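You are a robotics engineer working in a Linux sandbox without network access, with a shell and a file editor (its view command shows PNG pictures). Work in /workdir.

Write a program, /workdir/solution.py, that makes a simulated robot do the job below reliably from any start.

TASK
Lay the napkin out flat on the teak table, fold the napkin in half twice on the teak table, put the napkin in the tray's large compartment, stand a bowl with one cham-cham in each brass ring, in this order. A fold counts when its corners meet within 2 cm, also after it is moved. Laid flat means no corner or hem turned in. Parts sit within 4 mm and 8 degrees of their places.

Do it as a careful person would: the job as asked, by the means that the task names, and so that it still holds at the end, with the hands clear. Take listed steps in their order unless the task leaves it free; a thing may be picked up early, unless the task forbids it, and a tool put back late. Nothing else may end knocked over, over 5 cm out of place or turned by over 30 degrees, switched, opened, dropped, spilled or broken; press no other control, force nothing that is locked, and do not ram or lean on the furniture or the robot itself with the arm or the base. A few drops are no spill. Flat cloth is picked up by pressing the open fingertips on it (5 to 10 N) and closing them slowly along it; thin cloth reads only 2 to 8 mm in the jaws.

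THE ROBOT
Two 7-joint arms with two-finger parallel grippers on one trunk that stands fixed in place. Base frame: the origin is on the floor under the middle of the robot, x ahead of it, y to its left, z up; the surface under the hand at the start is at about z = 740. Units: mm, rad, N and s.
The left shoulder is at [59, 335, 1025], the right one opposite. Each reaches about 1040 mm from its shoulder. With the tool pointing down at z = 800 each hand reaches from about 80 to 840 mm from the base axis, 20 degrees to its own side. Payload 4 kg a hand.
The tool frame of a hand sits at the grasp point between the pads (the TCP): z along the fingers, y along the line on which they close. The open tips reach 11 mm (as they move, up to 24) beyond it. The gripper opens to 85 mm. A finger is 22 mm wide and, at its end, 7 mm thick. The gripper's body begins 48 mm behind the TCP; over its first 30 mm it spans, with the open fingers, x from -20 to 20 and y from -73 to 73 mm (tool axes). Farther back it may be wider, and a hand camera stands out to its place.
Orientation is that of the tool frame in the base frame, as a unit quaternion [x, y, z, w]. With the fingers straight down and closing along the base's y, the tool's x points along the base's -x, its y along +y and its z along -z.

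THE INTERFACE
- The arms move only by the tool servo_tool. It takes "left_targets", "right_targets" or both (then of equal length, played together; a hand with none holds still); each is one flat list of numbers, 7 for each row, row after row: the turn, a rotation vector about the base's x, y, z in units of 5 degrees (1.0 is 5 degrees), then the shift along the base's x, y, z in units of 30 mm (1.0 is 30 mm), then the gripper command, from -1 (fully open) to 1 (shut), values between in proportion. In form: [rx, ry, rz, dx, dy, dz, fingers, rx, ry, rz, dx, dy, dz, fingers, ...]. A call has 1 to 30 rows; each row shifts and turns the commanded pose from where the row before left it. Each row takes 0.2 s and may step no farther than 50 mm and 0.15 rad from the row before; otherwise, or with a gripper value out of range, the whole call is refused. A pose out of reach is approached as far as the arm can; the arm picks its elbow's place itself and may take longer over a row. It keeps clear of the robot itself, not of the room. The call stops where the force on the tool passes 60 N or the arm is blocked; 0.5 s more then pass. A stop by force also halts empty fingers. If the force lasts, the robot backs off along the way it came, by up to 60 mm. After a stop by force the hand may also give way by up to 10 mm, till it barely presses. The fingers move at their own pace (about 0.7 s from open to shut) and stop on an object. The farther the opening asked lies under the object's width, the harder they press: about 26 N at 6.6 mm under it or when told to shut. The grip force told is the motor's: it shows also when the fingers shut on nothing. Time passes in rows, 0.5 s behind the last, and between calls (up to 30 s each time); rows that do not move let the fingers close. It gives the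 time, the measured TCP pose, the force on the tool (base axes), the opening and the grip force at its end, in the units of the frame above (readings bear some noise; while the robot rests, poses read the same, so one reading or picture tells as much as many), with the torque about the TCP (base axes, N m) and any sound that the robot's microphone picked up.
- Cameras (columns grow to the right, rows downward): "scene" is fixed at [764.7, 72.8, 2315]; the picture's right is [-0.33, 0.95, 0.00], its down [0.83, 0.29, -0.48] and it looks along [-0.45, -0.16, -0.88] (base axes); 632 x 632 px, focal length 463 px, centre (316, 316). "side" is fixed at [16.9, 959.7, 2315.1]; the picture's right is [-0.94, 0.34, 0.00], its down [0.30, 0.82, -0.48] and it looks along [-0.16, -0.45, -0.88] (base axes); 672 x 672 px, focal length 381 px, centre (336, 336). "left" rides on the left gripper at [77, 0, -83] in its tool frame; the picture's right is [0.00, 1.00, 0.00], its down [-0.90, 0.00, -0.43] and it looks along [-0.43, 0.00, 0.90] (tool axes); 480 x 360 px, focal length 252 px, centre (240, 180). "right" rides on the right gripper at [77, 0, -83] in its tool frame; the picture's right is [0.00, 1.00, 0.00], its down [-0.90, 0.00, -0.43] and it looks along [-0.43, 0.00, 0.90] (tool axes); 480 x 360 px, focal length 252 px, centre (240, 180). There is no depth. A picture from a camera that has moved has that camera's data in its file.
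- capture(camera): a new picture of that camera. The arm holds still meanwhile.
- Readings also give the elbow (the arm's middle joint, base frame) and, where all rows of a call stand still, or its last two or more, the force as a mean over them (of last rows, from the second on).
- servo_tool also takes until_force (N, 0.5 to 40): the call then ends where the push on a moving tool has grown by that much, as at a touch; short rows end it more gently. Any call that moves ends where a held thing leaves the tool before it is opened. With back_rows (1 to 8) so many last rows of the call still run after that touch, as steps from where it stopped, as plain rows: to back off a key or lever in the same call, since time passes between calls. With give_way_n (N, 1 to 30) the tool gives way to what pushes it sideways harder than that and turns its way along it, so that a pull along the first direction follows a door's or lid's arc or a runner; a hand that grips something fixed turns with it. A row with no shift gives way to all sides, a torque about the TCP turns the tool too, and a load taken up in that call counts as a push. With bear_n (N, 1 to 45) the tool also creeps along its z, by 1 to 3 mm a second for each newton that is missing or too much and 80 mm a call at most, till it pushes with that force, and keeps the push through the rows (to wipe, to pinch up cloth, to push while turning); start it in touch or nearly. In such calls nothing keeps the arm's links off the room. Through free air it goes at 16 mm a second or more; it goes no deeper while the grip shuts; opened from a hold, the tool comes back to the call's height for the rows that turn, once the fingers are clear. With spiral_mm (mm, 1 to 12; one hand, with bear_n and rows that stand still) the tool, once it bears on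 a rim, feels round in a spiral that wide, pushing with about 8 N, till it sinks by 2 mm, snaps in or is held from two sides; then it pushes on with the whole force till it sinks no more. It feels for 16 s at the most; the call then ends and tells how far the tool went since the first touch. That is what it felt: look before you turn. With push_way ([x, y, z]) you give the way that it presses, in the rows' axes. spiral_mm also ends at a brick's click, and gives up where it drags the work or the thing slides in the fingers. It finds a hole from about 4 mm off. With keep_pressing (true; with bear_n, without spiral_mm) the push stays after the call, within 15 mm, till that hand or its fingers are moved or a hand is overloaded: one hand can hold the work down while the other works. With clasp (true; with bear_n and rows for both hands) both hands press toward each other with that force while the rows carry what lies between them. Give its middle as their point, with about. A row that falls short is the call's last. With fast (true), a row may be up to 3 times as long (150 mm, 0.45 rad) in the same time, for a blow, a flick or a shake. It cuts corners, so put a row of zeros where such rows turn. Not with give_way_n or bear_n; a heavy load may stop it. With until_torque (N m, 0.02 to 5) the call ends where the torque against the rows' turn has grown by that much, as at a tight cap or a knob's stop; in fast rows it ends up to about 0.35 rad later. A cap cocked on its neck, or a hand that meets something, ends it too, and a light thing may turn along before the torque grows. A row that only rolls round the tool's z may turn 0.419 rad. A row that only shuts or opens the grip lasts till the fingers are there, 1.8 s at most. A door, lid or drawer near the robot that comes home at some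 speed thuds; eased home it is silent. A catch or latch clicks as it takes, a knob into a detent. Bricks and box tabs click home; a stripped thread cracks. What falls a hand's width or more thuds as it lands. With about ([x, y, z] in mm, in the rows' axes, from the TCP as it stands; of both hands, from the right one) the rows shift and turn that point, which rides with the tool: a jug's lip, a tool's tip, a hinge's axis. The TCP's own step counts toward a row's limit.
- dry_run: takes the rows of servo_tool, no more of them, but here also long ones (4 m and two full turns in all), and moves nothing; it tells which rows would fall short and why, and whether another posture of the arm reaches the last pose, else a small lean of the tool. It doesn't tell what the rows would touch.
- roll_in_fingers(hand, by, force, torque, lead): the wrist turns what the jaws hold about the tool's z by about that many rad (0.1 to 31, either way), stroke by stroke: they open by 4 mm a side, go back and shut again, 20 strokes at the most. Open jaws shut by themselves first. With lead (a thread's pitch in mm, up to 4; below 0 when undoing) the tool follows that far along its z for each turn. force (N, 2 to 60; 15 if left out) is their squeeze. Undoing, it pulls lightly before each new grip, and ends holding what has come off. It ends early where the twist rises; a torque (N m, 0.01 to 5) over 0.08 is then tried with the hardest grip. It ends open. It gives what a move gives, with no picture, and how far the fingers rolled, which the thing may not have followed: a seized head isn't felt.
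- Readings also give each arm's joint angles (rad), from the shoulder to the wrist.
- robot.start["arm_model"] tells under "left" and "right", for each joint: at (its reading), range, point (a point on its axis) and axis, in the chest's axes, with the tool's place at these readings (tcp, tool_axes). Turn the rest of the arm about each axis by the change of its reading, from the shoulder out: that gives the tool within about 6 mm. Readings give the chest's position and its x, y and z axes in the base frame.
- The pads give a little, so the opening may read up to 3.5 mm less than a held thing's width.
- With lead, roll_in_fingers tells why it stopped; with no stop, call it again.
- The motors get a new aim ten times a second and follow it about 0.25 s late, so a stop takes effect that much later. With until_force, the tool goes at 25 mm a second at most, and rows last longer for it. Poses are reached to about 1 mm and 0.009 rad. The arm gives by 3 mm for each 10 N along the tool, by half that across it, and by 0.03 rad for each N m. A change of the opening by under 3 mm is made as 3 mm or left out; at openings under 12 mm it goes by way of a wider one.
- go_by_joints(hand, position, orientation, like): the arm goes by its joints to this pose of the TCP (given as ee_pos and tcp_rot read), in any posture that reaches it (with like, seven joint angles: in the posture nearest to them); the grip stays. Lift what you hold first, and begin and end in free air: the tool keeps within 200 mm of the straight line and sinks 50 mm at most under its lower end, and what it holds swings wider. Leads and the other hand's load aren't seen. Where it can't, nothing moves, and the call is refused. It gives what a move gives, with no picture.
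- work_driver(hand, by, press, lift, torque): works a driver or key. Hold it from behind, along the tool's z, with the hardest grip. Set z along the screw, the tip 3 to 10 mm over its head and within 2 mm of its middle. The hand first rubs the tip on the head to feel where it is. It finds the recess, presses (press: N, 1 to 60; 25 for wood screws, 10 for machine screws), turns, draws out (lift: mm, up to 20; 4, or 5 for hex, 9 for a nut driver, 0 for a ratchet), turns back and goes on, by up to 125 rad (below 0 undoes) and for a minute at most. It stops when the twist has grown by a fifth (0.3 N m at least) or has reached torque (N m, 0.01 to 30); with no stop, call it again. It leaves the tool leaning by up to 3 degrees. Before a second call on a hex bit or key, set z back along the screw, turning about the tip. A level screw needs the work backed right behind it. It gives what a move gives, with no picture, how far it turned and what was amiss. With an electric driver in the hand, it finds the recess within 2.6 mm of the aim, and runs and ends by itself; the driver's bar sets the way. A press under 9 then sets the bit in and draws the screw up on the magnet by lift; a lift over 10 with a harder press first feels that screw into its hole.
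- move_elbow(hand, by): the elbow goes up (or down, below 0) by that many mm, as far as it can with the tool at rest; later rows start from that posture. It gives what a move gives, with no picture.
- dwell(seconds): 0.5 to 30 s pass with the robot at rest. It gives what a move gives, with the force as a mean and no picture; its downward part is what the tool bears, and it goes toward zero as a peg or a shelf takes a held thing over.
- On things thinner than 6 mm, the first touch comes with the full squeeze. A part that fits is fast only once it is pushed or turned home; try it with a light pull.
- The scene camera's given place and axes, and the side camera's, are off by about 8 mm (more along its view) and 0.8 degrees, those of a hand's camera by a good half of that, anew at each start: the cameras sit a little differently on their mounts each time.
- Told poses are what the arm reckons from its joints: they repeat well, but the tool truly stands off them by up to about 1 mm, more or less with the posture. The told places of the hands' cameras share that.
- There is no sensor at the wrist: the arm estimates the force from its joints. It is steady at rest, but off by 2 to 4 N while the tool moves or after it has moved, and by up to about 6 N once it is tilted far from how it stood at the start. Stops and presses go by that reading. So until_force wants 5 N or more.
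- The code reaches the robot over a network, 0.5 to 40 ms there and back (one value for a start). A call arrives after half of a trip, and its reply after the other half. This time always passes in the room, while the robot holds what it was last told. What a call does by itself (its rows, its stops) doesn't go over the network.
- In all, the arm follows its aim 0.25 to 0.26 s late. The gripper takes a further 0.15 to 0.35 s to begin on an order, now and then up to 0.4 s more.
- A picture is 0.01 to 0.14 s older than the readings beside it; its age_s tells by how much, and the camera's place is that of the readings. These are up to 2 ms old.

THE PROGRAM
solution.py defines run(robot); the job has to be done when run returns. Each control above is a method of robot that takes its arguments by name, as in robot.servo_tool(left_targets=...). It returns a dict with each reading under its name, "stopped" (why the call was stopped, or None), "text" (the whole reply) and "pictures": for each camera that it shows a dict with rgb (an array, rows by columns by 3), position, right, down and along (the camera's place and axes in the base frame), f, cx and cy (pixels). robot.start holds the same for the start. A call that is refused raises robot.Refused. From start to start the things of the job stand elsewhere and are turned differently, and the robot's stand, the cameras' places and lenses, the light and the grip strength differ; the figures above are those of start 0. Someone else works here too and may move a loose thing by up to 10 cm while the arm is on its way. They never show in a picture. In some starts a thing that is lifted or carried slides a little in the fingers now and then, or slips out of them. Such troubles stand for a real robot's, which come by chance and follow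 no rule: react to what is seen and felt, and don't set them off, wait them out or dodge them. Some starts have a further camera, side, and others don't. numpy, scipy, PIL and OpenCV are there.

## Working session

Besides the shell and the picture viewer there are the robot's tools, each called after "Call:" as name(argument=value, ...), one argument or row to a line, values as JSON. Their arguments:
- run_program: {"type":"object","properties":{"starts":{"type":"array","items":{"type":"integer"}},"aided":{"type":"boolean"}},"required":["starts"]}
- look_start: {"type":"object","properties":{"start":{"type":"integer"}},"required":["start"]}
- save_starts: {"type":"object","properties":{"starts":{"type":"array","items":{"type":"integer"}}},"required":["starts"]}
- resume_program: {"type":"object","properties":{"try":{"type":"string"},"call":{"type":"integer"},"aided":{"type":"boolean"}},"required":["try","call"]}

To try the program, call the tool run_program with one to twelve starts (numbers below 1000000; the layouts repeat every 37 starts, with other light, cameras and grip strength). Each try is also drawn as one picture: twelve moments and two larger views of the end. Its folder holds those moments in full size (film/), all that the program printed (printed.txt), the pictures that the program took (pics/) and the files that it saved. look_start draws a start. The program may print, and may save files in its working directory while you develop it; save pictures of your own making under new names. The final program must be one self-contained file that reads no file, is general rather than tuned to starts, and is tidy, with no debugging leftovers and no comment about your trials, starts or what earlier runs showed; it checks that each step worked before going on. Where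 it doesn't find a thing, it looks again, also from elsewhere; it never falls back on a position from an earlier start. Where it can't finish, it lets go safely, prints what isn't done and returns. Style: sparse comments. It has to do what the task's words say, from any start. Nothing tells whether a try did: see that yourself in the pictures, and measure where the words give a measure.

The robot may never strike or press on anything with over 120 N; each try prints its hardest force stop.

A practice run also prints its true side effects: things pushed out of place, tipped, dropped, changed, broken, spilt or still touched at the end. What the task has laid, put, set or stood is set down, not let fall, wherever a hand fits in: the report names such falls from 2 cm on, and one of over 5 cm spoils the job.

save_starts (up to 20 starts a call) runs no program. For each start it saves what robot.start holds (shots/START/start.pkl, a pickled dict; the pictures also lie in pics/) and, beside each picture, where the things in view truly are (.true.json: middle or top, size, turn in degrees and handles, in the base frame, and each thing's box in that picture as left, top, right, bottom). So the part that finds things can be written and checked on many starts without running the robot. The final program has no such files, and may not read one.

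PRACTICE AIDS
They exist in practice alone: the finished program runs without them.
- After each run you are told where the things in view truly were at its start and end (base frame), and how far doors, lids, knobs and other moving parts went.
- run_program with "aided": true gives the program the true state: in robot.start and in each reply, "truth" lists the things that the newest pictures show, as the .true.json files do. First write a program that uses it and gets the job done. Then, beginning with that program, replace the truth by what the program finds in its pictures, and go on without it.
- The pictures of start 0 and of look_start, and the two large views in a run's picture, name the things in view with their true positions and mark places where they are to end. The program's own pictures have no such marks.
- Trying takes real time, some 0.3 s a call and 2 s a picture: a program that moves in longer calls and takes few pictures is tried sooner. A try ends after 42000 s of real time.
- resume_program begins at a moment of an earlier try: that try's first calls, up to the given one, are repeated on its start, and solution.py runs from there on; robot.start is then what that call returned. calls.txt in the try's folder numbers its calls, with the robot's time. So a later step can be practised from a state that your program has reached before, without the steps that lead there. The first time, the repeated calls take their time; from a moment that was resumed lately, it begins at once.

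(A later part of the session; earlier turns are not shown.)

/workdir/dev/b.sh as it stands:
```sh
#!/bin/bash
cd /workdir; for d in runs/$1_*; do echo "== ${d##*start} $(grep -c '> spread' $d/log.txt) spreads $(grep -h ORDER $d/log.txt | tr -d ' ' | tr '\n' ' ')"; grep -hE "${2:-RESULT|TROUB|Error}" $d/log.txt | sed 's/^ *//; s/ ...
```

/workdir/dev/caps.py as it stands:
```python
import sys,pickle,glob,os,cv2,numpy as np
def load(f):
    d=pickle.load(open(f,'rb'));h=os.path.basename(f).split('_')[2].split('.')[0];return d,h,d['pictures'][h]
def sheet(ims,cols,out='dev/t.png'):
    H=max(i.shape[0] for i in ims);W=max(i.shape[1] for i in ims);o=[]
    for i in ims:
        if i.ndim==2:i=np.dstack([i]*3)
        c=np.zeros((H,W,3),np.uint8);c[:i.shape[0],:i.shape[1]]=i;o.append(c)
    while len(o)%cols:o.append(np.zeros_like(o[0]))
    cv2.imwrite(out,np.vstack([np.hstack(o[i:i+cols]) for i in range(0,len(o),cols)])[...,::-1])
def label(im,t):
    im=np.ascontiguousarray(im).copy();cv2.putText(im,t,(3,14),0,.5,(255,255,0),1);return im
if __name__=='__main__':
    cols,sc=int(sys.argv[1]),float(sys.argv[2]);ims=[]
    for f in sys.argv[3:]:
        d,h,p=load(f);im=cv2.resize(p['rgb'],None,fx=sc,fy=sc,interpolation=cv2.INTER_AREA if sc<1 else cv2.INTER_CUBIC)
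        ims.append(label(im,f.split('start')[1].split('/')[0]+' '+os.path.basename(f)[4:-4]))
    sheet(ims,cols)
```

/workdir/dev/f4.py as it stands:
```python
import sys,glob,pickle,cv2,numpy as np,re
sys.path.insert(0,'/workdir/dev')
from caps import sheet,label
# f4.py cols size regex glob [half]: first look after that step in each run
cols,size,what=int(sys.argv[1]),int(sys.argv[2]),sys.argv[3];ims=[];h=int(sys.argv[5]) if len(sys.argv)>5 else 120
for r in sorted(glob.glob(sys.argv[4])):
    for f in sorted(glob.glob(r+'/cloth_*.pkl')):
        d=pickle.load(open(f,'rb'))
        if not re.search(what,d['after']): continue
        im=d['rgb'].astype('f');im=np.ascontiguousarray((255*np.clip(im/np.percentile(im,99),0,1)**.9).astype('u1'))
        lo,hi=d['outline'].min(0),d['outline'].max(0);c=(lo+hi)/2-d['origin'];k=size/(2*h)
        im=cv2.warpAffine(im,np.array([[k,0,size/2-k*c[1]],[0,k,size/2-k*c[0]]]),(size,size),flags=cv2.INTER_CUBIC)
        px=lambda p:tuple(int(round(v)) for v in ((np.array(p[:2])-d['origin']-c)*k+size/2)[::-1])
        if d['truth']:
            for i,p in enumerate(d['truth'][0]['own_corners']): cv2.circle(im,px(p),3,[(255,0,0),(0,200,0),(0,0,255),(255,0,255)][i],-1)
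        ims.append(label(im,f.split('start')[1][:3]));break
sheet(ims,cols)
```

Call:
run_program(
  starts=[814,815,816,817,824,825,827,830,835,836,837,842],
  aided=true,
)

```text
start 814: the program ran to its end; ended at 249 s after 147 calls; force stops 0; side effects: none; picture: runs/104_start814/film.png
truly, at the start (base frame, mm): napkin middle [503.0, -54.0, 763.0], its own corners [[580.0, -128.0, 741.0], [569.0, -22.0, 741.0], [517.0, 51.0, 741.0], [397.0, -135.0, 741.0]], 28% lying open; teak table top [633.0, -42.0, 740.0], turned 90.0 degrees; tray's large compartment top [584.0, -350.0, 744.0], turned 90.0 degrees; steel katori bowl middle [538.0, 360.0, 754.0], turned -87.0 degrees; coconut cham-cham middle [681.0, 274.0, 755.0], turned 168.0 degrees; steel katori bowl middle [400.0, 164.0, 754.0], turned -166.0 degrees; coconut cham-cham middle [670.0, 220.0, 755.0], turned 168.0 degrees; teal tray middle [533.0, -350.0, 749.0], turned -90.0 degrees; sweets plate middle [675.0, 247.0, 748.0], turned 78.0 degrees
truly, at the end (base frame, mm): napkin middle [577.0, -360.0, 748.0], its own corners [[510.0, -290.0, 745.0], [510.0, -301.0, 746.0], [488.0, -289.0, 745.0], [502.0, -318.0, 747.0]], 27% lying open; teak table top [633.0, -42.0, 740.0], turned 90.0 degrees; tray's large compartment top [584.0, -350.0, 744.0], turned 90.0 degrees; steel katori bowl middle [538.0, 360.0, 754.0], turned -87.0 degrees; coconut cham-cham middle [681.0, 274.0, 755.0], turned 168.0 degrees; steel katori bowl middle [400.0, 164.0, 754.0], turned -166.0 degrees; coconut cham-cham middle [670.0, 220.0, 755.0], turned 168.0 degrees; burner body middle [555.0, 675.0, 754.0], turned -90.0 degrees; large brass crown middle [555.0, 555.0, 747.0], turned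 -90.0 degrees

start 815: the program ran to its end; ended at 276 s after 159 calls; force stops 0; side effects: none; picture: runs/104_start815/film.png
truly, at the start (base frame, mm): napkin middle [558.0, -28.0, 768.0], its own corners [[661.0, -33.0, 741.0], [591.0, 54.0, 741.0], [510.0, 58.0, 741.0], [485.0, -127.0, 741.0]], 23% lying open; teak table top [683.0, 8.0, 740.0], turned 90.0 degrees; tray's large compartment top [634.0, -300.0, 744.0], turned 90.0 degrees; steel katori bowl middle [475.0, 394.0, 754.0], turned 109.0 degrees; coconut cham-cham middle [708.0, 294.0, 755.0], turned -160.0 degrees; steel katori bowl middle [500.0, 271.0, 754.0], turned -52.0 degrees; coconut cham-cham middle [727.0, 242.0, 755.0], turned -160.0 degrees; teal tray middle [583.0, -300.0, 749.0], turned -90.0 degrees; sweets plate middle [717.0, 268.0, 748.0], turned 110.0 degrees; large brass crown middle [605.0, 605.0, 747.0], turned -90.0 degrees
truly, at the end (base frame, mm): napkin middle [630.0, -313.0, 748.0], its own corners [[702.0, -231.0, 745.0], [707.0, -259.0, 746.0], [708.0, -257.0, 745.0], [685.0, -225.0, 745.0]], 27% lying open; teak table top [683.0, 8.0, 740.0], turned 90.0 degrees; tray's large compartment top [634.0, -300.0, 744.0], turned 90.0 degrees; steel katori bowl middle [475.0, 394.0, 754.0], turned 109.0 degrees; coconut cham-cham middle [708.0, 294.0, 755.0], turned -160.0 degrees; steel katori bowl middle [500.0, 271.0, 754.0], turned -52.0 degrees; coconut cham-cham middle [727.0, 242.0, 755.0], turned -160.0 degrees; large brass crown middle [605.0, 605.0, 747.0], turned -90.0 degrees; burner body middle [605.0, 725.0, 754.0], turned -90.0 degrees

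start 816: the program ran to its end; ended at 343 s after 183 calls; force stops 0; side effects: none; picture: runs/104_start816/film.png
truly, at the start (base frame, mm): napkin middle [533.0, -120.0, 766.0], its own corners [[630.0, -144.0, 741.0], [563.0, -73.0, 741.0], [528.0, -30.0, 741.0], [452.0, -220.0, 741.0]], 25% lying open; teak table top [583.0, -142.0, 740.0], turned 90.0 degrees; tray's large compartment top [534.0, -450.0, 744.0], turned 90.0 degrees; steel katori bowl middle [398.0, 240.0, 754.0], turned 144.0 degrees; coconut cham-cham middle [613.0, 137.0, 755.0], turned 157.0 degrees; steel katori bowl middle [408.0, 67.0, 754.0], turned 107.0 degrees; coconut cham-cham middle [592.0, 86.0, 755.0], turned 157.0 degrees; sweets plate middle [602.0, 111.0, 748.0], turned 67.0 degrees; teal tray middle [483.0, -450.0, 749.0], turned -90.0 degrees
truly, at the end (base frame, mm): napkin middle [526.0, -451.0, 747.0], its own corners [[580.0, -357.0, 748.0], [575.0, -360.0, 746.0], [568.0, -352.0, 745.0], [585.0, -372.0, 750.0]], 26% lying open; teak table top [583.0, -142.0, 740.0], turned 90.0 degrees; tray's large compartment top [534.0, -450.0, 744.0], turned 90.0 degrees; steel katori bowl middle [398.0, 240.0, 754.0], turned 144.0 degrees; coconut cham-cham middle [613.0, 137.0, 755.0], turned 157.0 degrees; steel katori bowl middle [408.0, 67.0, 754.0], turned 107.0 degrees; coconut cham-cham middle [592.0, 86.0, 755.0], turned 157.0 degrees; burner body middle [505.0, 575.0, 754.0], turned -90.0 degrees; teal tray middle [483.0, -450.0, 749.0], turned -90.0 degrees; large brass crown middle [505.0, 455.0, 747.0], turned -90.0 degrees; table stove middle [585.0, 760.0, 775.0], turned -90.0 degrees

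start 817: the program ran to its end; ended at 396 s after 218 calls; force stops 0; side effects: none; picture: runs/104_start817/film.png
truly, at the start (base frame, mm): napkin middle [395.0, 90.0, 767.0], its own corners [[482.0, 33.0, 741.0], [439.0, 132.0, 742.0], [392.0, 205.0, 741.0], [290.0, 13.0, 741.0]], 26% lying open; teak table top [483.0, 8.0, 740.0], turned 90.0 degrees; tray's large compartment top [434.0, -300.0, 744.0], turned 90.0 degrees; steel katori bowl middle [268.0, 448.0, 754.0], turned 66.0 degrees; coconut cham-cham middle [455.0, 315.0, 755.0], turned -176.0 degrees; steel katori bowl middle [279.0, 324.0, 754.0], turned 40.0 degrees; coconut cham-cham middle [460.0, 260.0, 755.0], turned -176.0 degrees; sweets plate middle [457.0, 288.0, 748.0], turned 94.0 degrees; chrome bezel middle [515.0, 572.0, 743.0], turned -90.0 degrees; stove knob middle [605.0, 575.0, 751.0], turned -55.0 degrees; large brass crown middle [405.0, 605.0, 747.0], turned -90.0 degrees; teal tray middle [383.0, -300.0, 749.0], turned -90.0 degrees; blue spill dish middle [552.0, 700.0, 747.0], turned -90.0 degrees; burner body middle [405.0, 725.0, 754.0], turned -90.0 degrees
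truly, at the end (base frame, mm): napkin middle [438.0, -305.0, 748.0], its own corners [[516.0, -229.0, 745.0], [512.0, -247.0, 745.0], [499.0, -236.0, 745.0], [515.0, -229.0, 748.0]], 24% lying open; teak table top [483.0, 8.0, 740.0], turned 90.0 degrees; tray's large compartment top [434.0, -300.0, 744.0], turned 90.0 degrees; steel katori bowl middle [268.0, 448.0, 754.0], turned 66.0 degrees; coconut cham-cham middle [455.0, 315.0, 755.0], turned -176.0 degrees; steel katori bowl middle [279.0, 324.0, 754.0], turned 40.0 degrees; coconut cham-cham middle [460.0, 260.0, 755.0], turned -176.0 degrees; large brass crown middle [405.0, 605.0, 747.0], turned -90.0 degrees; burner body middle [405.0, 725.0, 754.0], turned -90.0 degrees; chrome bezel middle [515.0, 572.0, 743.0], turned -90.0 degrees; blue spill dish middle [552.0, 700.0, 747.0], turned -90.0 degrees; stove knob middle [605.0, 575.0, 751.0], turned -55.0 degrees; table stove middle [485.0, 910.0, 775.0], turned -90.0 degrees; teal tray middle [383.0, -300.0, 749.0], turned -90.0 degrees

start 824: the program ran to its end; ended at 259 s after 156 calls; force stops 0; side effects: none; picture: runs/104_start824/film.png
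truly, at the start (base frame, mm): napkin middle [405.0, -20.0, 762.0], its own corners [[484.0, -97.0, 741.0], [465.0, 8.0, 741.0], [429.0, 71.0, 746.0], [280.0, -63.0, 741.0]], 28% lying open; teak table top [533.0, -42.0, 740.0], turned 90.0 degrees; tray's large compartment top [484.0, -350.0, 744.0], turned 90.0 degrees; steel katori bowl middle [297.0, 329.0, 754.0], turned 173.0 degrees; coconut cham-cham middle [468.0, 271.0, 755.0], turned -164.0 degrees; steel katori bowl middle [323.0, 211.0, 754.0], turned -163.0 degrees; coconut cham-cham middle [484.0, 218.0, 755.0], turned -164.0 degrees; sweets plate middle [476.0, 245.0, 748.0], turned 106.0 degrees; teal tray middle [433.0, -350.0, 749.0], turned -90.0 degrees; chrome bezel middle [565.0, 522.0, 743.0], turned -90.0 degrees; large brass crown middle [455.0, 555.0, 747.0], turned -90.0 degrees; stove knob middle [655.0, 525.0, 751.0], turned -55.0 degrees
truly, at the end (base frame, mm): napkin middle [486.0, -369.0, 748.0], its own corners [[421.0, -294.0, 745.0], [424.0, -297.0, 746.0], [417.0, -285.0, 745.0], [423.0, -293.0, 749.0]], 25% lying open; teak table top [533.0, -42.0, 740.0], turned 90.0 degrees; tray's large compartment top [484.0, -350.0, 744.0], turned 90.0 degrees; steel katori bowl middle [297.0, 329.0, 754.0], turned 173.0 degrees; coconut cham-cham middle [468.0, 271.0, 755.0], turned -164.0 degrees; steel katori bowl middle [323.0, 211.0, 754.0], turned -163.0 degrees; coconut cham-cham middle [484.0, 218.0, 755.0], turned -164.0 degrees; burner body middle [455.0, 675.0, 754.0], turned -90.0 degrees; large brass crown middle [455.0, 555.0, 747.0], turned -90.0 degrees; chrome bezel middle [565.0, 522.0, 743.0], turned -90.0 degrees; teal tray middle [433.0, -350.0, 749.0], turned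 -90.0 degrees; blue spill dish middle [602.0, 650.0, 747.0], turned -90.0 degrees; table stove middle [535.0, 860.0, 775.0], turned -90.0 degrees

start 825: the program ran to its end; ended at 283 s after 164 calls; force stops 0; side effects: none; picture: runs/104_start825/film.png
truly, at the start (base frame, mm): napkin middle [628.0, -113.0, 765.0], its own corners [[734.0, -132.0, 741.0], [714.0, -39.0, 741.0], [588.0, -21.0, 742.0], [547.0, -219.0, 741.0]], 29% lying open; teak table top [683.0, -92.0, 740.0], turned 90.0 degrees; tray's large compartment top [634.0, -400.0, 744.0], turned 90.0 degrees; steel katori bowl middle [517.0, 344.0, 754.0], turned -40.0 degrees; coconut cham-cham middle [727.0, 206.0, 755.0], turned -154.0 degrees; steel katori bowl middle [482.0, 144.0, 754.0], turned -150.0 degrees; coconut cham-cham middle [751.0, 156.0, 755.0], turned -154.0 degrees; teal tray middle [583.0, -400.0, 749.0], turned -90.0 degrees; sweets plate middle [739.0, 181.0, 748.0], turned 116.0 degrees
truly, at the end (base frame, mm): napkin middle [644.0, -392.0, 750.0], its own corners [[592.0, -315.0, 745.0], [591.0, -317.0, 745.0], [597.0, -319.0, 768.0], [614.0, -329.0, 768.0]], 23% lying open; teak table top [683.0, -92.0, 740.0], turned 90.0 degrees; tray's large compartment top [634.0, -400.0, 744.0], turned 90.0 degrees; steel katori bowl middle [517.0, 344.0, 754.0], turned -40.0 degrees; coconut cham-cham middle [727.0, 206.0, 755.0], turned -154.0 degrees; steel katori bowl middle [482.0, 144.0, 754.0], turned -150.0 degrees; coconut cham-cham middle [751.0, 156.0, 755.0], turned -154.0 degrees; burner body middle [605.0, 625.0, 754.0], turned -90.0 degrees; large brass crown middle [605.0, 505.0, 747.0], turned -90.0 degrees

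start 827: the program ran to its end; ended at 502 s after 267 calls; force stops 0; side effects: none; picture: runs/104_start827/film.png
truly, at the start (base frame, mm): napkin middle [624.0, 315.0, 763.0], its own corners [[704.0, 241.0, 741.0], [688.0, 343.0, 740.0], [636.0, 405.0, 741.0], [510.0, 241.0, 741.0]], 30% lying open; teak table top [683.0, 308.0, 740.0], turned 90.0 degrees; tray's large compartment top [634.0, 0.0, 744.0], turned 90.0 degrees; steel katori bowl middle [487.0, 676.0, 754.0], turned 100.0 degrees; coconut cham-cham middle [716.0, 561.0, 755.0], turned -155.0 degrees; steel katori bowl middle [476.0, 558.0, 754.0], turned 179.0 degrees; coconut cham-cham middle [739.0, 511.0, 755.0], turned -155.0 degrees; teal tray middle [583.0, 0.0, 749.0], turned -90.0 degrees; sweets plate middle [727.0, 536.0, 748.0], turned 115.0 degrees
truly, at the end (base frame, mm): napkin middle [613.0, -9.0, 748.0], its own corners [[533.0, 58.0, 753.0], [533.0, 53.0, 761.0], [546.0, 62.0, 748.0], [535.0, 52.0, 752.0]], 25% lying open; teak table top [683.0, 308.0, 740.0], turned 90.0 degrees; tray's large compartment top [634.0, 0.0, 744.0], turned 90.0 degrees; steel katori bowl middle [487.0, 676.0, 754.0], turned 100.0 degrees; coconut cham-cham middle [716.0, 561.0, 755.0], turned -155.0 degrees; steel katori bowl middle [476.0, 558.0, 754.0], turned 179.0 degrees; coconut cham-cham middle [739.0, 511.0, 755.0], turned -155.0 degrees

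start 830: the program ran to its end; ended at 424 s after 216 calls; force stops 0; side effects: none; picture: runs/104_start830/film.png
truly, at the start (base frame, mm): napkin middle [612.0, -26.0, 766.0], its own corners [[711.0, -35.0, 741.0], [630.0, 43.0, 741.0], [583.0, 66.0, 741.0], [544.0, -122.0, 741.0]], 22% lying open; teak table top [683.0, 8.0, 740.0], turned 90.0 degrees; tray's large compartment top [634.0, -300.0, 744.0], turned 90.0 degrees; steel katori bowl middle [502.0, 351.0, 754.0], turned -169.0 degrees; coconut cham-cham middle [660.0, 222.0, 755.0], turned 180.0 degrees; steel katori bowl middle [510.0, 217.0, 754.0], turned 167.0 degrees; coconut cham-cham middle [660.0, 167.0, 755.0], turned 180.0 degrees; sweets plate middle [660.0, 195.0, 748.0], turned 90.0 degrees; teal tray middle [583.0, -300.0, 749.0], turned -90.0 degrees
truly, at the end (base frame, mm): napkin middle [622.0, -10.0, 743.0], its own corners [[476.0, 150.0, 741.0], [697.0, 136.0, 742.0], [705.0, -174.0, 745.0], [493.0, -140.0, 741.0]], 80% lying open; teak table top [683.0, 8.0, 740.0], turned 90.0 degrees; tray's large compartment top [634.0, -300.0, 744.0], turned 90.0 degrees; steel katori bowl middle [502.0, 351.0, 754.0], turned -169.0 degrees; coconut cham-cham middle [660.0, 261.0, 755.0], turned -180.0 degrees; steel katori bowl middle [510.0, 217.0, 754.0], turned 167.0 degrees; coconut cham-cham middle [660.0, 206.0, 755.0], turned -180.0 degrees; large brass crown middle [605.0, 605.0, 747.0], turned -90.0 degrees; burner body middle [605.0, 725.0, 754.0], turned -90.0 degrees
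Trying again: enough
Trying again: enough
Trying again: enough
Trying again: enough
Not done: the napkin is not folded twice and in the tray

start 835: the program ran to its end; ended at 344 s after 180 calls; force stops 0; side effects: none; picture: runs/104_start835/film.png
truly, at the start (base frame, mm): napkin middle [410.0, -228.0, 764.0], its own corners [[496.0, -292.0, 741.0], [470.0, -189.0, 741.0], [443.0, -129.0, 741.0], [284.0, -282.0, 741.0]], 26% lying open; teak table top [533.0, -242.0, 740.0], turned 90.0 degrees; tray's large compartment top [484.0, -550.0, 744.0], turned 90.0 degrees; steel katori bowl middle [335.0, 143.0, 754.0], turned 150.0 degrees; coconut cham-cham middle [548.0, 109.0, 755.0], turned 150.0 degrees; steel katori bowl middle [364.0, -7.0, 754.0], turned -150.0 degrees; coconut cham-cham middle [521.0, 61.0, 755.0], turned 150.0 degrees; sweets plate middle [535.0, 85.0, 748.0], turned 60.0 degrees; teal tray middle [433.0, -550.0, 749.0], turned -90.0 degrees; large brass crown middle [455.0, 355.0, 747.0], turned -90.0 degrees; chrome bezel middle [565.0, 322.0, 743.0], turned -90.0 degrees
truly, at the end (base frame, mm): napkin middle [480.0, -565.0, 748.0], its own corners [[556.0, -482.0, 745.0], [549.0, -497.0, 745.0], [522.0, -483.0, 745.0], [557.0, -492.0, 746.0]], 26% lying open; teak table top [533.0, -242.0, 740.0], turned 90.0 degrees; tray's large compartment top [484.0, -550.0, 744.0], turned 90.0 degrees; steel katori bowl middle [335.0, 143.0, 754.0], turned 150.0 degrees; coconut cham-cham middle [548.0, 109.0, 755.0], turned 150.0 degrees; steel katori bowl middle [364.0, -7.0, 754.0], turned -150.0 degrees; coconut cham-cham middle [521.0, 61.0, 755.0], turned 150.0 degrees; teal tray middle [433.0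, -550.0, 749.0], turned -90.0 degrees; table stove middle [535.0, 660.0, 775.0], turned -90.0 degrees; burner body middle [455.0, 475.0, 754.0], turned -90.0 degrees; large brass crown middle [455.0, 355.0, 747.0], turned -90.0 degrees

start 836: the program ran to its end; ended at 446 s after 244 calls; force stops 0; side effects: none; picture: runs/104_start836/film.png
truly, at the start (base frame, mm): napkin middle [686.0, -104.0, 767.0], its own corners [[774.0, -157.0, 741.0], [722.0, -62.0, 740.0], [677.0, -6.0, 741.0], [586.0, -186.0, 748.0]], 24% lying open; teak table top [733.0, -142.0, 740.0], turned 90.0 degrees; tray's large compartment top [684.0, -450.0, 744.0], turned 90.0 degrees; steel katori bowl middle [515.0, 267.0, 754.0], turned -65.0 degrees; coconut cham-cham middle [675.0, 169.0, 755.0], turned -162.0 degrees; steel katori bowl middle [504.0, 80.0, 754.0], turned 83.0 degrees; coconut cham-cham middle [692.0, 117.0, 755.0], turned -162.0 degrees; teal tray middle [633.0, -450.0, 749.0], turned -90.0 degrees; sweets plate middle [684.0, 143.0, 748.0], turned 108.0 degrees; large brass crown middle [655.0, 455.0, 747.0], turned -90.0 degrees
truly, at the end (base frame, mm): napkin middle [674.0, -450.0, 748.0], its own corners [[605.0, -382.0, 745.0], [624.0, -367.0, 750.0], [599.0, -364.0, 745.0], [600.0, -383.0, 745.0]], 26% lying open; teak table top [733.0, -142.0, 740.0], turned 90.0 degrees; tray's large compartment top [684.0, -450.0, 744.0], turned 90.0 degrees; steel katori bowl middle [515.0, 267.0, 754.0], turned -65.0 degrees; coconut cham-cham middle [675.0, 169.0, 755.0], turned -162.0 degrees; steel katori bowl middle [504.0, 80.0, 754.0], turned 83.0 degrees; coconut cham-cham middle [692.0, 117.0, 755.0], turned -162.0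 degrees

start 837: the program ran to its end; ended at 456 s after 224 calls; force stops 0; side effects: none; picture: runs/104_start837/film.png
truly, at the start (base frame, mm): napkin middle [549.0, 280.0, 767.0], its own corners [[641.0, 223.0, 741.0], [594.0, 319.0, 741.0], [543.0, 412.0, 741.0], [447.0, 202.0, 741.0]], 29% lying open; teak table top [683.0, 208.0, 740.0], turned 90.0 degrees; tray's large compartment top [634.0, -100.0, 744.0], turned 90.0 degrees; steel katori bowl middle [483.0, 599.0, 754.0], turned 121.0 degrees; coconut cham-cham middle [676.0, 520.0, 755.0], turned 166.0 degrees; steel katori bowl middle [458.0, 464.0, 754.0], turned -112.0 degrees; coconut cham-cham middle [663.0, 467.0, 755.0], turned 166.0 degrees; teal tray middle [583.0, -100.0, 749.0], turned -90.0 degrees; sweets plate middle [669.0, 494.0, 748.0], turned 76.0 degrees
truly, at the end (base frame, mm): napkin middle [577.0, 180.0, 742.0], its own corners [[744.0, 310.0, 742.0], [448.0, 348.0, 741.0], [408.0, 37.0, 743.0], [699.0, 39.0, 741.0]], 94% lying open; teak table top [683.0, 208.0, 740.0], turned 90.0 degrees; tray's large compartment top [634.0, -100.0, 744.0], turned 90.0 degrees; steel katori bowl middle [483.0, 599.0, 754.0], turned 121.0 degrees; coconut cham-cham middle [676.0, 520.0, 755.0], turned 166.0 degrees; steel katori bowl middle [458.0, 464.0, 754.0], turned -112.0 degrees; coconut cham-cham middle [663.0, 467.0, 755.0], turned 166.0 degrees
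Trying again: enough
Trying again: enough
Trying again: enough
Trying again: enough
Not done: the napkin is not folded twice and in the tray

start 842: the program ran to its end; ended at 209 s after 102 calls; force stops 0; side effects: none; picture: runs/104_start842/film.png
truly, at the start (base frame, mm): napkin middle [603.0, -42.0, 767.0], its own corners [[695.0, -82.0, 741.0], [638.0, 5.0, 741.0], [600.0, 60.0, 741.0], [509.0, -129.0, 741.0]], 24% lying open; teak table top [683.0, 8.0, 740.0], turned 90.0 degrees; tray's large compartment top [634.0, -300.0, 744.0], turned 90.0 degrees; steel katori bowl middle [576.0, 327.0, 754.0], turned -101.0 degrees; coconut cham-cham middle [751.0, 280.0, 755.0], turned 155.0 degrees; steel katori bowl middle [460.0, 371.0, 754.0], turned -156.0 degrees; coconut cham-cham middle [727.0, 231.0, 755.0], turned 155.0 degrees; sweets plate middle [739.0, 255.0, 748.0], turned 65.0 degrees; teal tray middle [583.0, -300.0, 749.0], turned -90.0 degrees
truly, at the end (base frame, mm): napkin middle [577.0, -3.0, 742.0], its own corners [[408.0, -82.0, 741.0], [722.0, -88.0, 741.0], [743.0, -44.0, 747.0], [434.0, -82.0, 741.0]], 54% lying open; teak table top [683.0, 8.0, 740.0], turned 90.0 degrees; tray's large compartment top [634.0, -300.0, 744.0], turned 90.0 degrees; steel katori bowl middle [576.0, 327.0, 754.0], turned -101.0 degrees; coconut cham-cham middle [751.0, 280.0, 755.0], turned 155.0 degrees; steel katori bowl middle [460.0, 371.0, 754.0], turned -156.0 degrees; coconut cham-cham middle [727.0, 231.0, 755.0], turned 155.0 degrees; large brass crown middle [605.0, 605.0, 747.0], turned -90.0 degrees; burner body middle [605.0, 725.0, 754.0], turned -90.0 degrees
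Trying again: the napkin does not lie as it should
Trying again: enough
Trying again: enough
Trying again: enough
Not done: the napkin is not folded twice and in the tray
```

```bash
cd /workdir; dev/b.sh 104 'RESULT|TROUB|Error' 8; python3 dev/f4.py 6 260 'fold_second' 'runs/104_*'
```

```text
== 814 1 spreads ORDER[3,2,1,0]shear-20 
strip u 1 B-A [15 -3 0] C-D [1 -6 2] len 311 316 rect [158 328] skew 4 C [668. -35. 743.]
second max 43 A [1 -19] B [17 20] D [0 5] z [4 1 3 1] short [11 6] rect [173 174] v 13
align max 42 A [0 -20] B [18 18] D [0 5] z [4 1 3 1] short [8 12] rect [171 174] v 84
smooth max 35 A [1 -11] B [17 19] D [-1 4] z [4 1 3 1] short [12 1] rect [171 174] v 83
stow max 35 A [9 -18] B [21 14] D [-1 12] z [7 5 6 5] short [9 11] rect [161 183] v 99
smooth max 32 A [9 -17] B [21 13] D [-1 11] z [7 5 6 5] short [10 7] rect [159 183] v 93
== 815 2 spreads ORDER[3,0,1,2]shear14 
strip u -1 B-A [17 -2 0] C-D [1 0 1] len 312 311 rect [164 324] skew -2 C [722. -79. 742.]
second max 36 A [-20 31] B [-3 22] D [1 2] z [1 2 2 1] short [15 0] rect [158 171] v -17
align max 38 A [-21 32] B [-2 22] D [1 2] z [1 2 2 1] short [14 0] rect [158 165] v 89
stow max 41 A [-21 35] B [-4 28] D [1 2] z [5 5 6 5] short [14 1] rect [165 165] v 91
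== 816 2 spreads ORDER[3,0,1,2]shear8 
strip u -1 B-A [2 -7 1] C-D [6 -10 0] len 313 316 rect [161 326] skew 2 C [647. -221. 743.]
second max 103 A [-38 -87] B [5 0] D [-5 10] z [3 8 2 1] short [1 9] rect [164 166] v 3
align max 103 A [-40 -86] B [5 0] D [-4 11] z [3 8 2 1] short [3 12] rect [164 165] v 91
smooth max 97 A [-45 -76] B [5 1] D [-4 11] z [3 8 2 1] short [4 11] rect [165 166] v 102
smooth max 90 A [-47 -69] B [5 0] D [-4 10] z [3 8 2 1] short [7 17] rect [165 166] v 113
stow max 26 A [7 -14] B [6 0] D [-4 9] z [10 8 6 5] short [0 23] rect [162 169] v 98
smooth max 27 A [7 -14] B [6 2] D [-4 10] z [10 8 6 5] short [0 27] rect [162 170] v 102
smooth max 27 A [6 -14] B [6 1] D [-4 10] z [10 8 6 5] short [0 27] rect [163 168] v 108
== 817 4 spreads ORDER[3,0,1,2]shear7 
strip u -1 B-A [1 -9 0] C-D [17 -9 0] len 314 315 rect [162 330] skew 2 C [633. -66. 741.]
second max 18 A [0 10] B [0 14] D [-16 9] z [6 1 1 1] short [3 5] rect [163 164] v -5
align max 17 A [1 9] B [1 14] D [-15 9] z [5 1 1 1] short [0 12] rect [158 167] v 91
smooth max 20 A [2 20] B [3 17] D [-15 10] z [4 1 1 1] short [0 4] rect [159 167] v 96
stow max 19 A [2 18] B [3 17] D [-14 11] z [9 5 5 5] short [0 8] rect [156 169] v 87
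smooth max 18 A [3 18] B [4 18] D [-13 11] z [8 5 5 5] short [0 6] rect [155 168] v 90
== 824 2 spreads ORDER[3,2,1,0]shear-12 
strip u 1 B-A [8 -2 0] C-D [0 -2 1] len 313 313 rect [167 323] skew 1 C [628. -43. 742.]
second max 21 A [-1 10] B [9 19] D [2 2] z [5 3 2 1] short [15 0] rect [170 173] v 5
align max 22 A [-1 10] B [10 20] D [2 3] z [5 2 2 1] short [12 0] rect [167 173] v 87
stow max 14 A [1 4] B [8 11] D [3 3] z [9 5 6 5] short [9 0] rect [163 167] v 86
== 825 2 spreads ORDER[3,2,1,0]shear-15 
strip u 1 B-A [12 -1 0] C-D [6 -8 2] len 310 317 rect [160 326] skew 0 C [724. -91. 743.]
second max 45 A [-21 18] B [-9 30] D [-1 4] z [18 33 1 1] short [26 36] rect [164 166] v 25
align max 43 A [-20 16] B [-11 26] D [-1 4] z [17 34 1 1] short [15 40] rect [145 170] v 87
stow max 33 A [-25 -8] B [-7 -3] D [-1 2] z [26 27 5 5] short [22 39] rect [147 171] v 80
smooth max 33 A [-25 -4] B [-5 0] D [0 2] z [26 27 5 5] short [17 39] rect [150 169] v 74
smooth max 35 A [-26 -3] B [-6 0] D [0 2] z [28 28 5 5] short [17 37] rect [149 168] v 70
== 827 6 spreads ORDER[1,0,3,2]shear-4 
strip u 1 B-A [1 -11 0] C-D [14 -10 3] len 311 310 rect [160 329] skew -2 C [727. 300. 752.]
second max 33 A [7 -15] B [4 9] D [-13 11] z [11 10 10 4] short [0 26] rect [159 165] v 6
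align max 37 A [8 -18] B [4 6] D [-14 12] z [11 11 9 4] short [0 28] rect [157 163] v 80
smooth max 27 A [4 -4] B [3 5] D [-14 9] z [17 8 7 3] short [0 13] rect [155 168] v 78
smooth max 24 A [3 5] B [4 5] D [-15 9] z [17 7 6 1] short [0 4] rect [151 167] v 69
stow max 30 A [4 -14] B [3 5] D [-11 10] z [20 17 13 11] short [0 19] rect [153 167] v 99
smooth max 24 A [3 -4] B [1 5] D [-12 10] z [21 17 13 10] short [0 17] rect [153 166] v 98
smooth max 20 A [2 1] B [2 6] D [-12 9] z [21 13 12 8] short [0 11] rect [153 166] v 93
== 830 6 spreads 
== 835 2 spreads ORDER[3,0,1,2]shear12 
strip u -1 B-A [4 -15 0] C-D [20 -12 1] len 314 312 rect [167 328] skew 2 C [627. -325. 742.]
second max 41 A [9 -9] B [12 12] D [-26 11] z [7 1 1 1] short [0 18] rect [167 178] v -6
align max 40 A [8 -9] B [11 12] D [-26 11] z [7 1 1 1] short [0 21] rect [163 177] v 89
smooth max 38 A [10 4] B [11 12] D [-27 11] z [3 1 1 1] short [0 9] rect [163 178] v 91
smooth max 38 A [10 6] B [11 13] D [-27 12] z [3 1 1 1] short [0 9] rect [165 177] v 96
stow max 38 A [9 0] B [9 14] D [-25 17] z [6 5 5 5] short [0 13] rect [158 177] v 89
smooth max 37 A [8 0] B [9 14] D [-25 16] z [6 5 5 5] short [0 16] rect [158 177] v 90
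smooth max 36 A [8 4] B [8 14] D [-26 16] z [6 5 5 5] short [0 14] rect [158 176] v 94
== 836 6 spreads ORDER[1,2,3,0]shear-8 
strip u 1 B-A [20 -1 3] C-D [2 -4 10] len 313 317 rect [161 322] skew 2 C [774. -134. 751.]
second max 25 A [-20 15] B [1 21] D [-5 2] z [5 1 1 1] short [22 3] rect [161 166] v 15
align max 25 A [-19 16] B [1 21] D [-5 2] z [5 1 1 1] short [20 3] rect [162 164] v 86
stow max 23 A [-19 7] B [1 18] D [-5 0] z [8 5 5 5] short [22 8] rect [163 166] v 91
smooth max 29 A [-23 18] B [2 19] D [-5 1] z [10 5 5 5] short [27 1] rect [160 170] v 86
== 837 10 spreads 
== 842 3 spreads ORDER[3,0,1,2]shear6 
strip u -1 B-A [0 -26 0] C-D [44 -21 -6] len 314 311 rect [172 339] skew 1 C [722. -88. 741.]
```

View /workdir/dev/t.png

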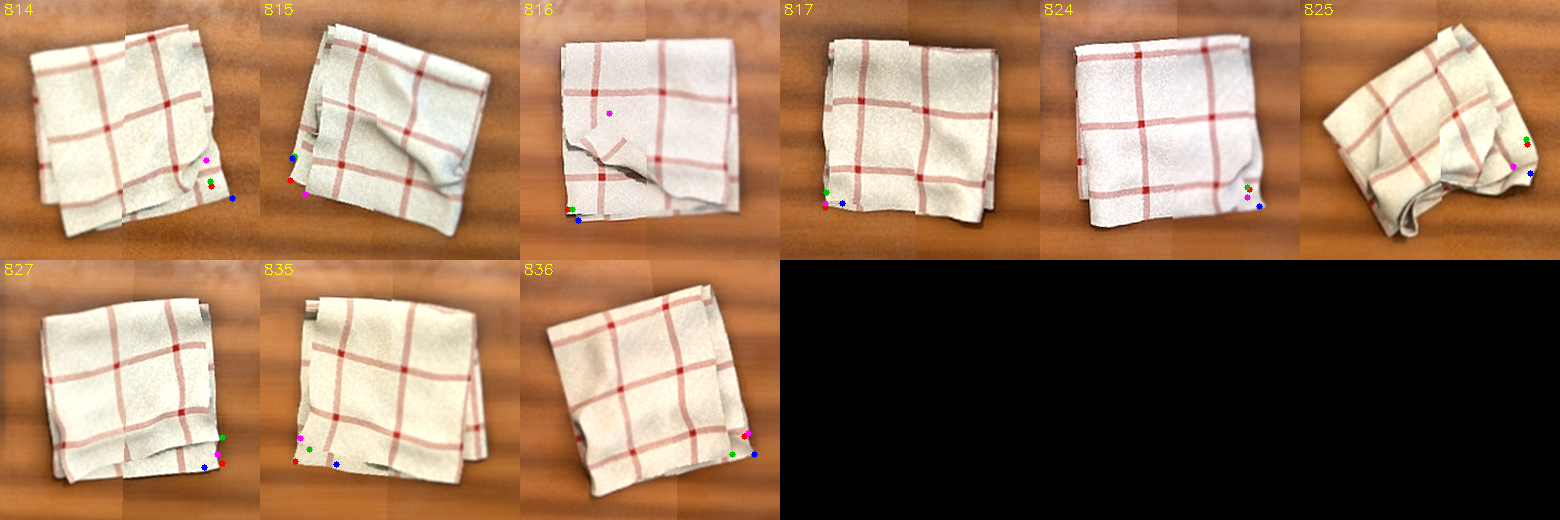

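```bash
cd /workdir; for s in 814 815 816 817 824 825 827 835 836; do echo == $s; grep -hE 'STAGE (aim|placed|freed|plough)|RESULT strip' runs/104_start$s/log.txt | sed 's/^ *//; s/RESULT //; s/STAGE /  /; s/  */ /g; s/\[ /[/g; s/np.float64//g' | cut -c1-130; done; python3 dev/f4.py 5 320 'fold_first' 'runs/104_*' 185
```

```text
== 814
strip u 1 B-A [15 -3 0] C-D [1 -6 2] len 311 316 rect [158 328] skew 4 C [668. -35. 743.]
 aim [-7. 5.] 1.7 max 143 A [-34 -118] B [-9 -120] D [-1 7] z [62 60 3 1] C [664 -33] w [3.2, 3.2]
 placed max 92 A [-27 -82] B [-1 -85] D [0 6] z [10 9 3 1] C [667 -35] w [3.2, 3.2]
 freed max 107 A [-24 -97] B [-1 -102] D [0 5] z [11 6 3 1] C [668 -35] w [30.0, 30.0]
 ploughed max 38 A [-2 -16] B [18 15] D [0 5] z [8 1 3 1] C [665 -34] w [85.1, 85.1]
 ploughed max 39 A [-1 -18] B [20 15] D [1 4] z [3 1 3 1] C [665 -34] w [85.1, 85.1]
 ploughed max 43 A [-3 -19] B [21 16] D [1 5] z [4 1 3 1] C [667 -33] w [85.1, 85.1]
== 815
strip u -1 B-A [17 -2 0] C-D [1 0 1] len 312 311 rect [164 324] skew -2 C [722. -79. 742.]
 aim [-9. 4.] 2.6 max 137 A [-24 -126] B [3 -119] D [2 1] z [46 60 3 2] C [718 -71] w [3.0, 3.0]
 placed max 95 A [-30 -89] B [-3 -75] D [3 0] z [6 11 4 3] C [715 -75] w [3.0, 3.0]
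 freed max 84 A [-39 -69] B [-4 -53] D [2 1] z [26 24 5 3] C [714 -76] w [30.4, 30.4]
 ploughed max 29 A [-22 19] B [-2 15] D [1 2] z [2 1 2 1] C [716 -78] w [85.1, 85.1]
 ploughed max 31 A [-16 27] B [3 13] D [1 2] z [1 2 2 1] C [718 -81] w [85.1, 85.1]
 ploughed max 36 A [-10 35] B [4 22] D [2 2] z [1 2 2 1] C [718 -82] w [85.1, 85.1]
== 816
strip u -1 B-A [2 -7 1] C-D [6 -10 0] len 313 316 rect [161 326] skew 2 C [647. -221. 743.]
 aim [3. -1.] 0.8 max 153 A [-9 -138] B [7 -132] D [-5 10] z [40 57 2 2] C [648 -219] w [3.7, 11.2]
 placed max 107 A [-6 -97] B [8 -82] D [-5 10] z [5 7 3 3] C [649 -218] w [3.7, 11.2]
 freed max 112 A [-4 -102] B [7 -95] D [-5 10] z [6 7 2 2] C [649 -218] w [30.3, 29.9]
 ploughed max 108 A [-32 -95] B [5 0] D [-5 10] z [4 10 2 1] C [649 -219] w [85.3, 85.3]
 ploughed max 103 A [-32 -89] B [6 0] D [-4 10] z [9 8 2 1] C [648 -219] w [85.3, 84.7]
 ploughed max 103 A [-34 -89] B [5 0] D [-5 10] z [3 8 2 1] C [646 -221] w [84.7, 85.3]
== 817
strip u -1 B-A [1 -9 0] C-D [17 -9 0] len 314 315 rect [162 330] skew 2 C [633. -66. 741.]
 aim [-1. 3.] 2.1 max 146 A [9 -123] B [13 -124] D [-14 8] z [51 56 1 1] C [633 -56] w [3.6, 3.1]
 placed max 85 A [4 -75] B [8 -74] D [-14 8] z [7 11 1 1] C [634 -56] w [3.6, 3.6]
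 freed max 83 A [5 -71] B [13 -70] D [-15 7] z [14 12 1 1] C [639 -52] w [30.5, 30.5]
 ploughed max 19 A [-8 -3] B [0 14] D [-14 9] z [5 1 1 1] C [635 -66] w [84.7, 85.2]
 ploughed max 17 A [-2 8] B [0 14] D [-15 9] z [5 1 1 1] C [653 -63] w [85.2, 85.2]
 ploughed max 18 A [1 10] B [1 14] D [-15 10] z [6 1 1 1] C [650 -70] w [85.2, 85.2]
== 824
strip u 1 B-A [8 -2 0] C-D [0 -2 1] len 313 313 rect [167 323] skew 1 C [628. -43. 742.]
 aim [-5. 0.] -0.2 max 143 A [-12 -126] B [6 -127] D [2 2] z [53 62 2 1] C [627 -49] w [7.6, 3.2]
 placed max 92 A [-12 -85] B [6 -89] D [2 2] z [4 11 2 1] C [627 -49] w [7.6, 3.6]
 freed max 68 A [-12 -62] B [6 -64] D [2 2] z [16 16 2 1] C [627 -49] w [29.6, 30.4]
 ploughed max 20 A [-8 14] B [10 17] D [2 2] z [6 7 2 1] C [622 -49] w [85.2, 85.2]
 ploughed max 21 A [-2 14] B [11 18] D [3 3] z [5 6 2 1] C [621 -50] w [85.2, 85.2]
 ploughed max 21 A [0 10] B [11 18] D [2 2] z [5 3 2 1] C [621 -49] w [85.2, 85.2]
== 825
strip u 1 B-A [12 -1 0] C-D [6 -8 2] len 310 317 rect [160 326] skew 0 C [724. -91. 743.]
 aim [-7. -4.] 2.7 max 160 A [-39 -137] B [-1 -114] D [-4 8] z [59 60 3 1] C [716 -98] w [2.1, 2.9]
 placed max 113 A [-44 -96] B [-4 -75] D [-3 8] z [15 10 3 1] C [715 -99] w [2.1, 2.9]
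 freed max 96 A [-36 -77] B [-12 -79] D [-3 8] z [32 9 3 1] C [713 -98] w [30.0, 30.0]
 ploughed max 63 A [-28 -36] B [-5 -31] D [-1 7] z [39 9 1 1] C [717 -86] w [85.1, 85.1]
 ploughed max 22 A [-15 -2] B [-3 -8] D [0 4] z [16 8 1 1] C [719 -83] w [85.1, 85.1]
 ploughed max 45 A [-12 25] B [3 31] D [1 4] z [18 33 1 1] C [723 -80] w [85.1, 85.1]
== 827
strip u 1 B-A [1 -11 0] C-D [14 -10 3] len 311 310 rect [160 329] skew -2 C [727. 300. 752.]
 aim [5. -2.] -4.1 max 142 A [-2 -121] B [12 -121] D [-13 10] z [60 60 11 10] C [726 294] w [4.8, 3.6]
 placed max 81 A [-6 -67] B [7 -68] D [-13 10] z [10 12 11 9] C [728 295] w [3.6, 3.6]
 freed max 79 A [-3 -46] B [12 -64] D [-14 10] z [16 14 11 9] C [728 296] w [30.5, 30.5]
 ploughed max 34 A [5 -18] B [4 9] D [-13 10] z [12 11 10 5] C [736 295] w [85.2, 85.2]
 ploughed max 33 A [6 -15] B [4 9] D [-13 11] z [11 11 10 5] C [736 301] w [85.2, 85.2]
 ploughed max 33 A [5 -16] B [5 8] D [-12 12] z [11 10 10 4] C [734 306] w [84.7, 85.2]
== 835
strip u -1 B-A [4 -15 0] C-D [20 -12 1] len 314 312 rect [167 328] skew 2 C [627. -325. 742.]
 aim [7. -8.] 1.8 max 154 A [-16 -131] B [-4 -133] D [-21 12] z [42 51 2 1] C [627 -325] w [3.5, 10.7]
 placed max 99 A [-11 -86] B [2 -81] D [-22 12] z [4 4 2 1] C [627 -326] w [3.5, 10.7]
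 freed max 99 A [-11 -86] B [5 -82] D [-22 12] z [5 6 2 1] C [627 -326] w [30.4, 29.6]
 ploughed max 33 A [1 -8] B [7 12] D [-25 12] z [7 1 1 1] C [628 -323] w [84.7, 85.3]
 ploughed max 38 A [6 -9] B [12 12] D [-25 13] z [7 1 1 1] C [629 -325] w [85.3, 85.3]
 ploughed max 41 A [8 -10] B [13 11] D [-25 14] z [7 1 1 1] C [629 -326] w [85.3, 85.3]
== 836
strip u 1 B-A [20 -1 3] C-D [2 -4 10] len 313 317 rect [161 322] skew 2 C [774. -134. 751.]
 aim [-3. 1.] -0.7 max 149 A [-31 -121] B [-10 -133] D [-1 5] z [46 56 14 1] C [769 -135] w [3.1, 3.6]
 placed max 105 A [-38 -94] B [-16 -97] D [-2 4] z [9 5 12 1] C [776 -130] w [3.1, 3.6]
 freed max 81 A [-39 -63] B [-10 -56] D [-1 4] z [25 38 13 1] C [776 -130] w [30.0, 29.7]
 ploughed max 28 A [-22 10] B [2 17] D [-3 2] z [15 12 1 1] C [774 -131] w [84.8, 85.1]
 ploughed max 24 A [-17 17] B [3 21] D [-5 4] z [4 1 1 1] C [773 -121] w [85.1, 85.1]
 ploughed max 25 A [-15 20] B [6 20] D [-4 3] z [5 1 1 1] C [779 -116] w [85.1, 85.1]
```

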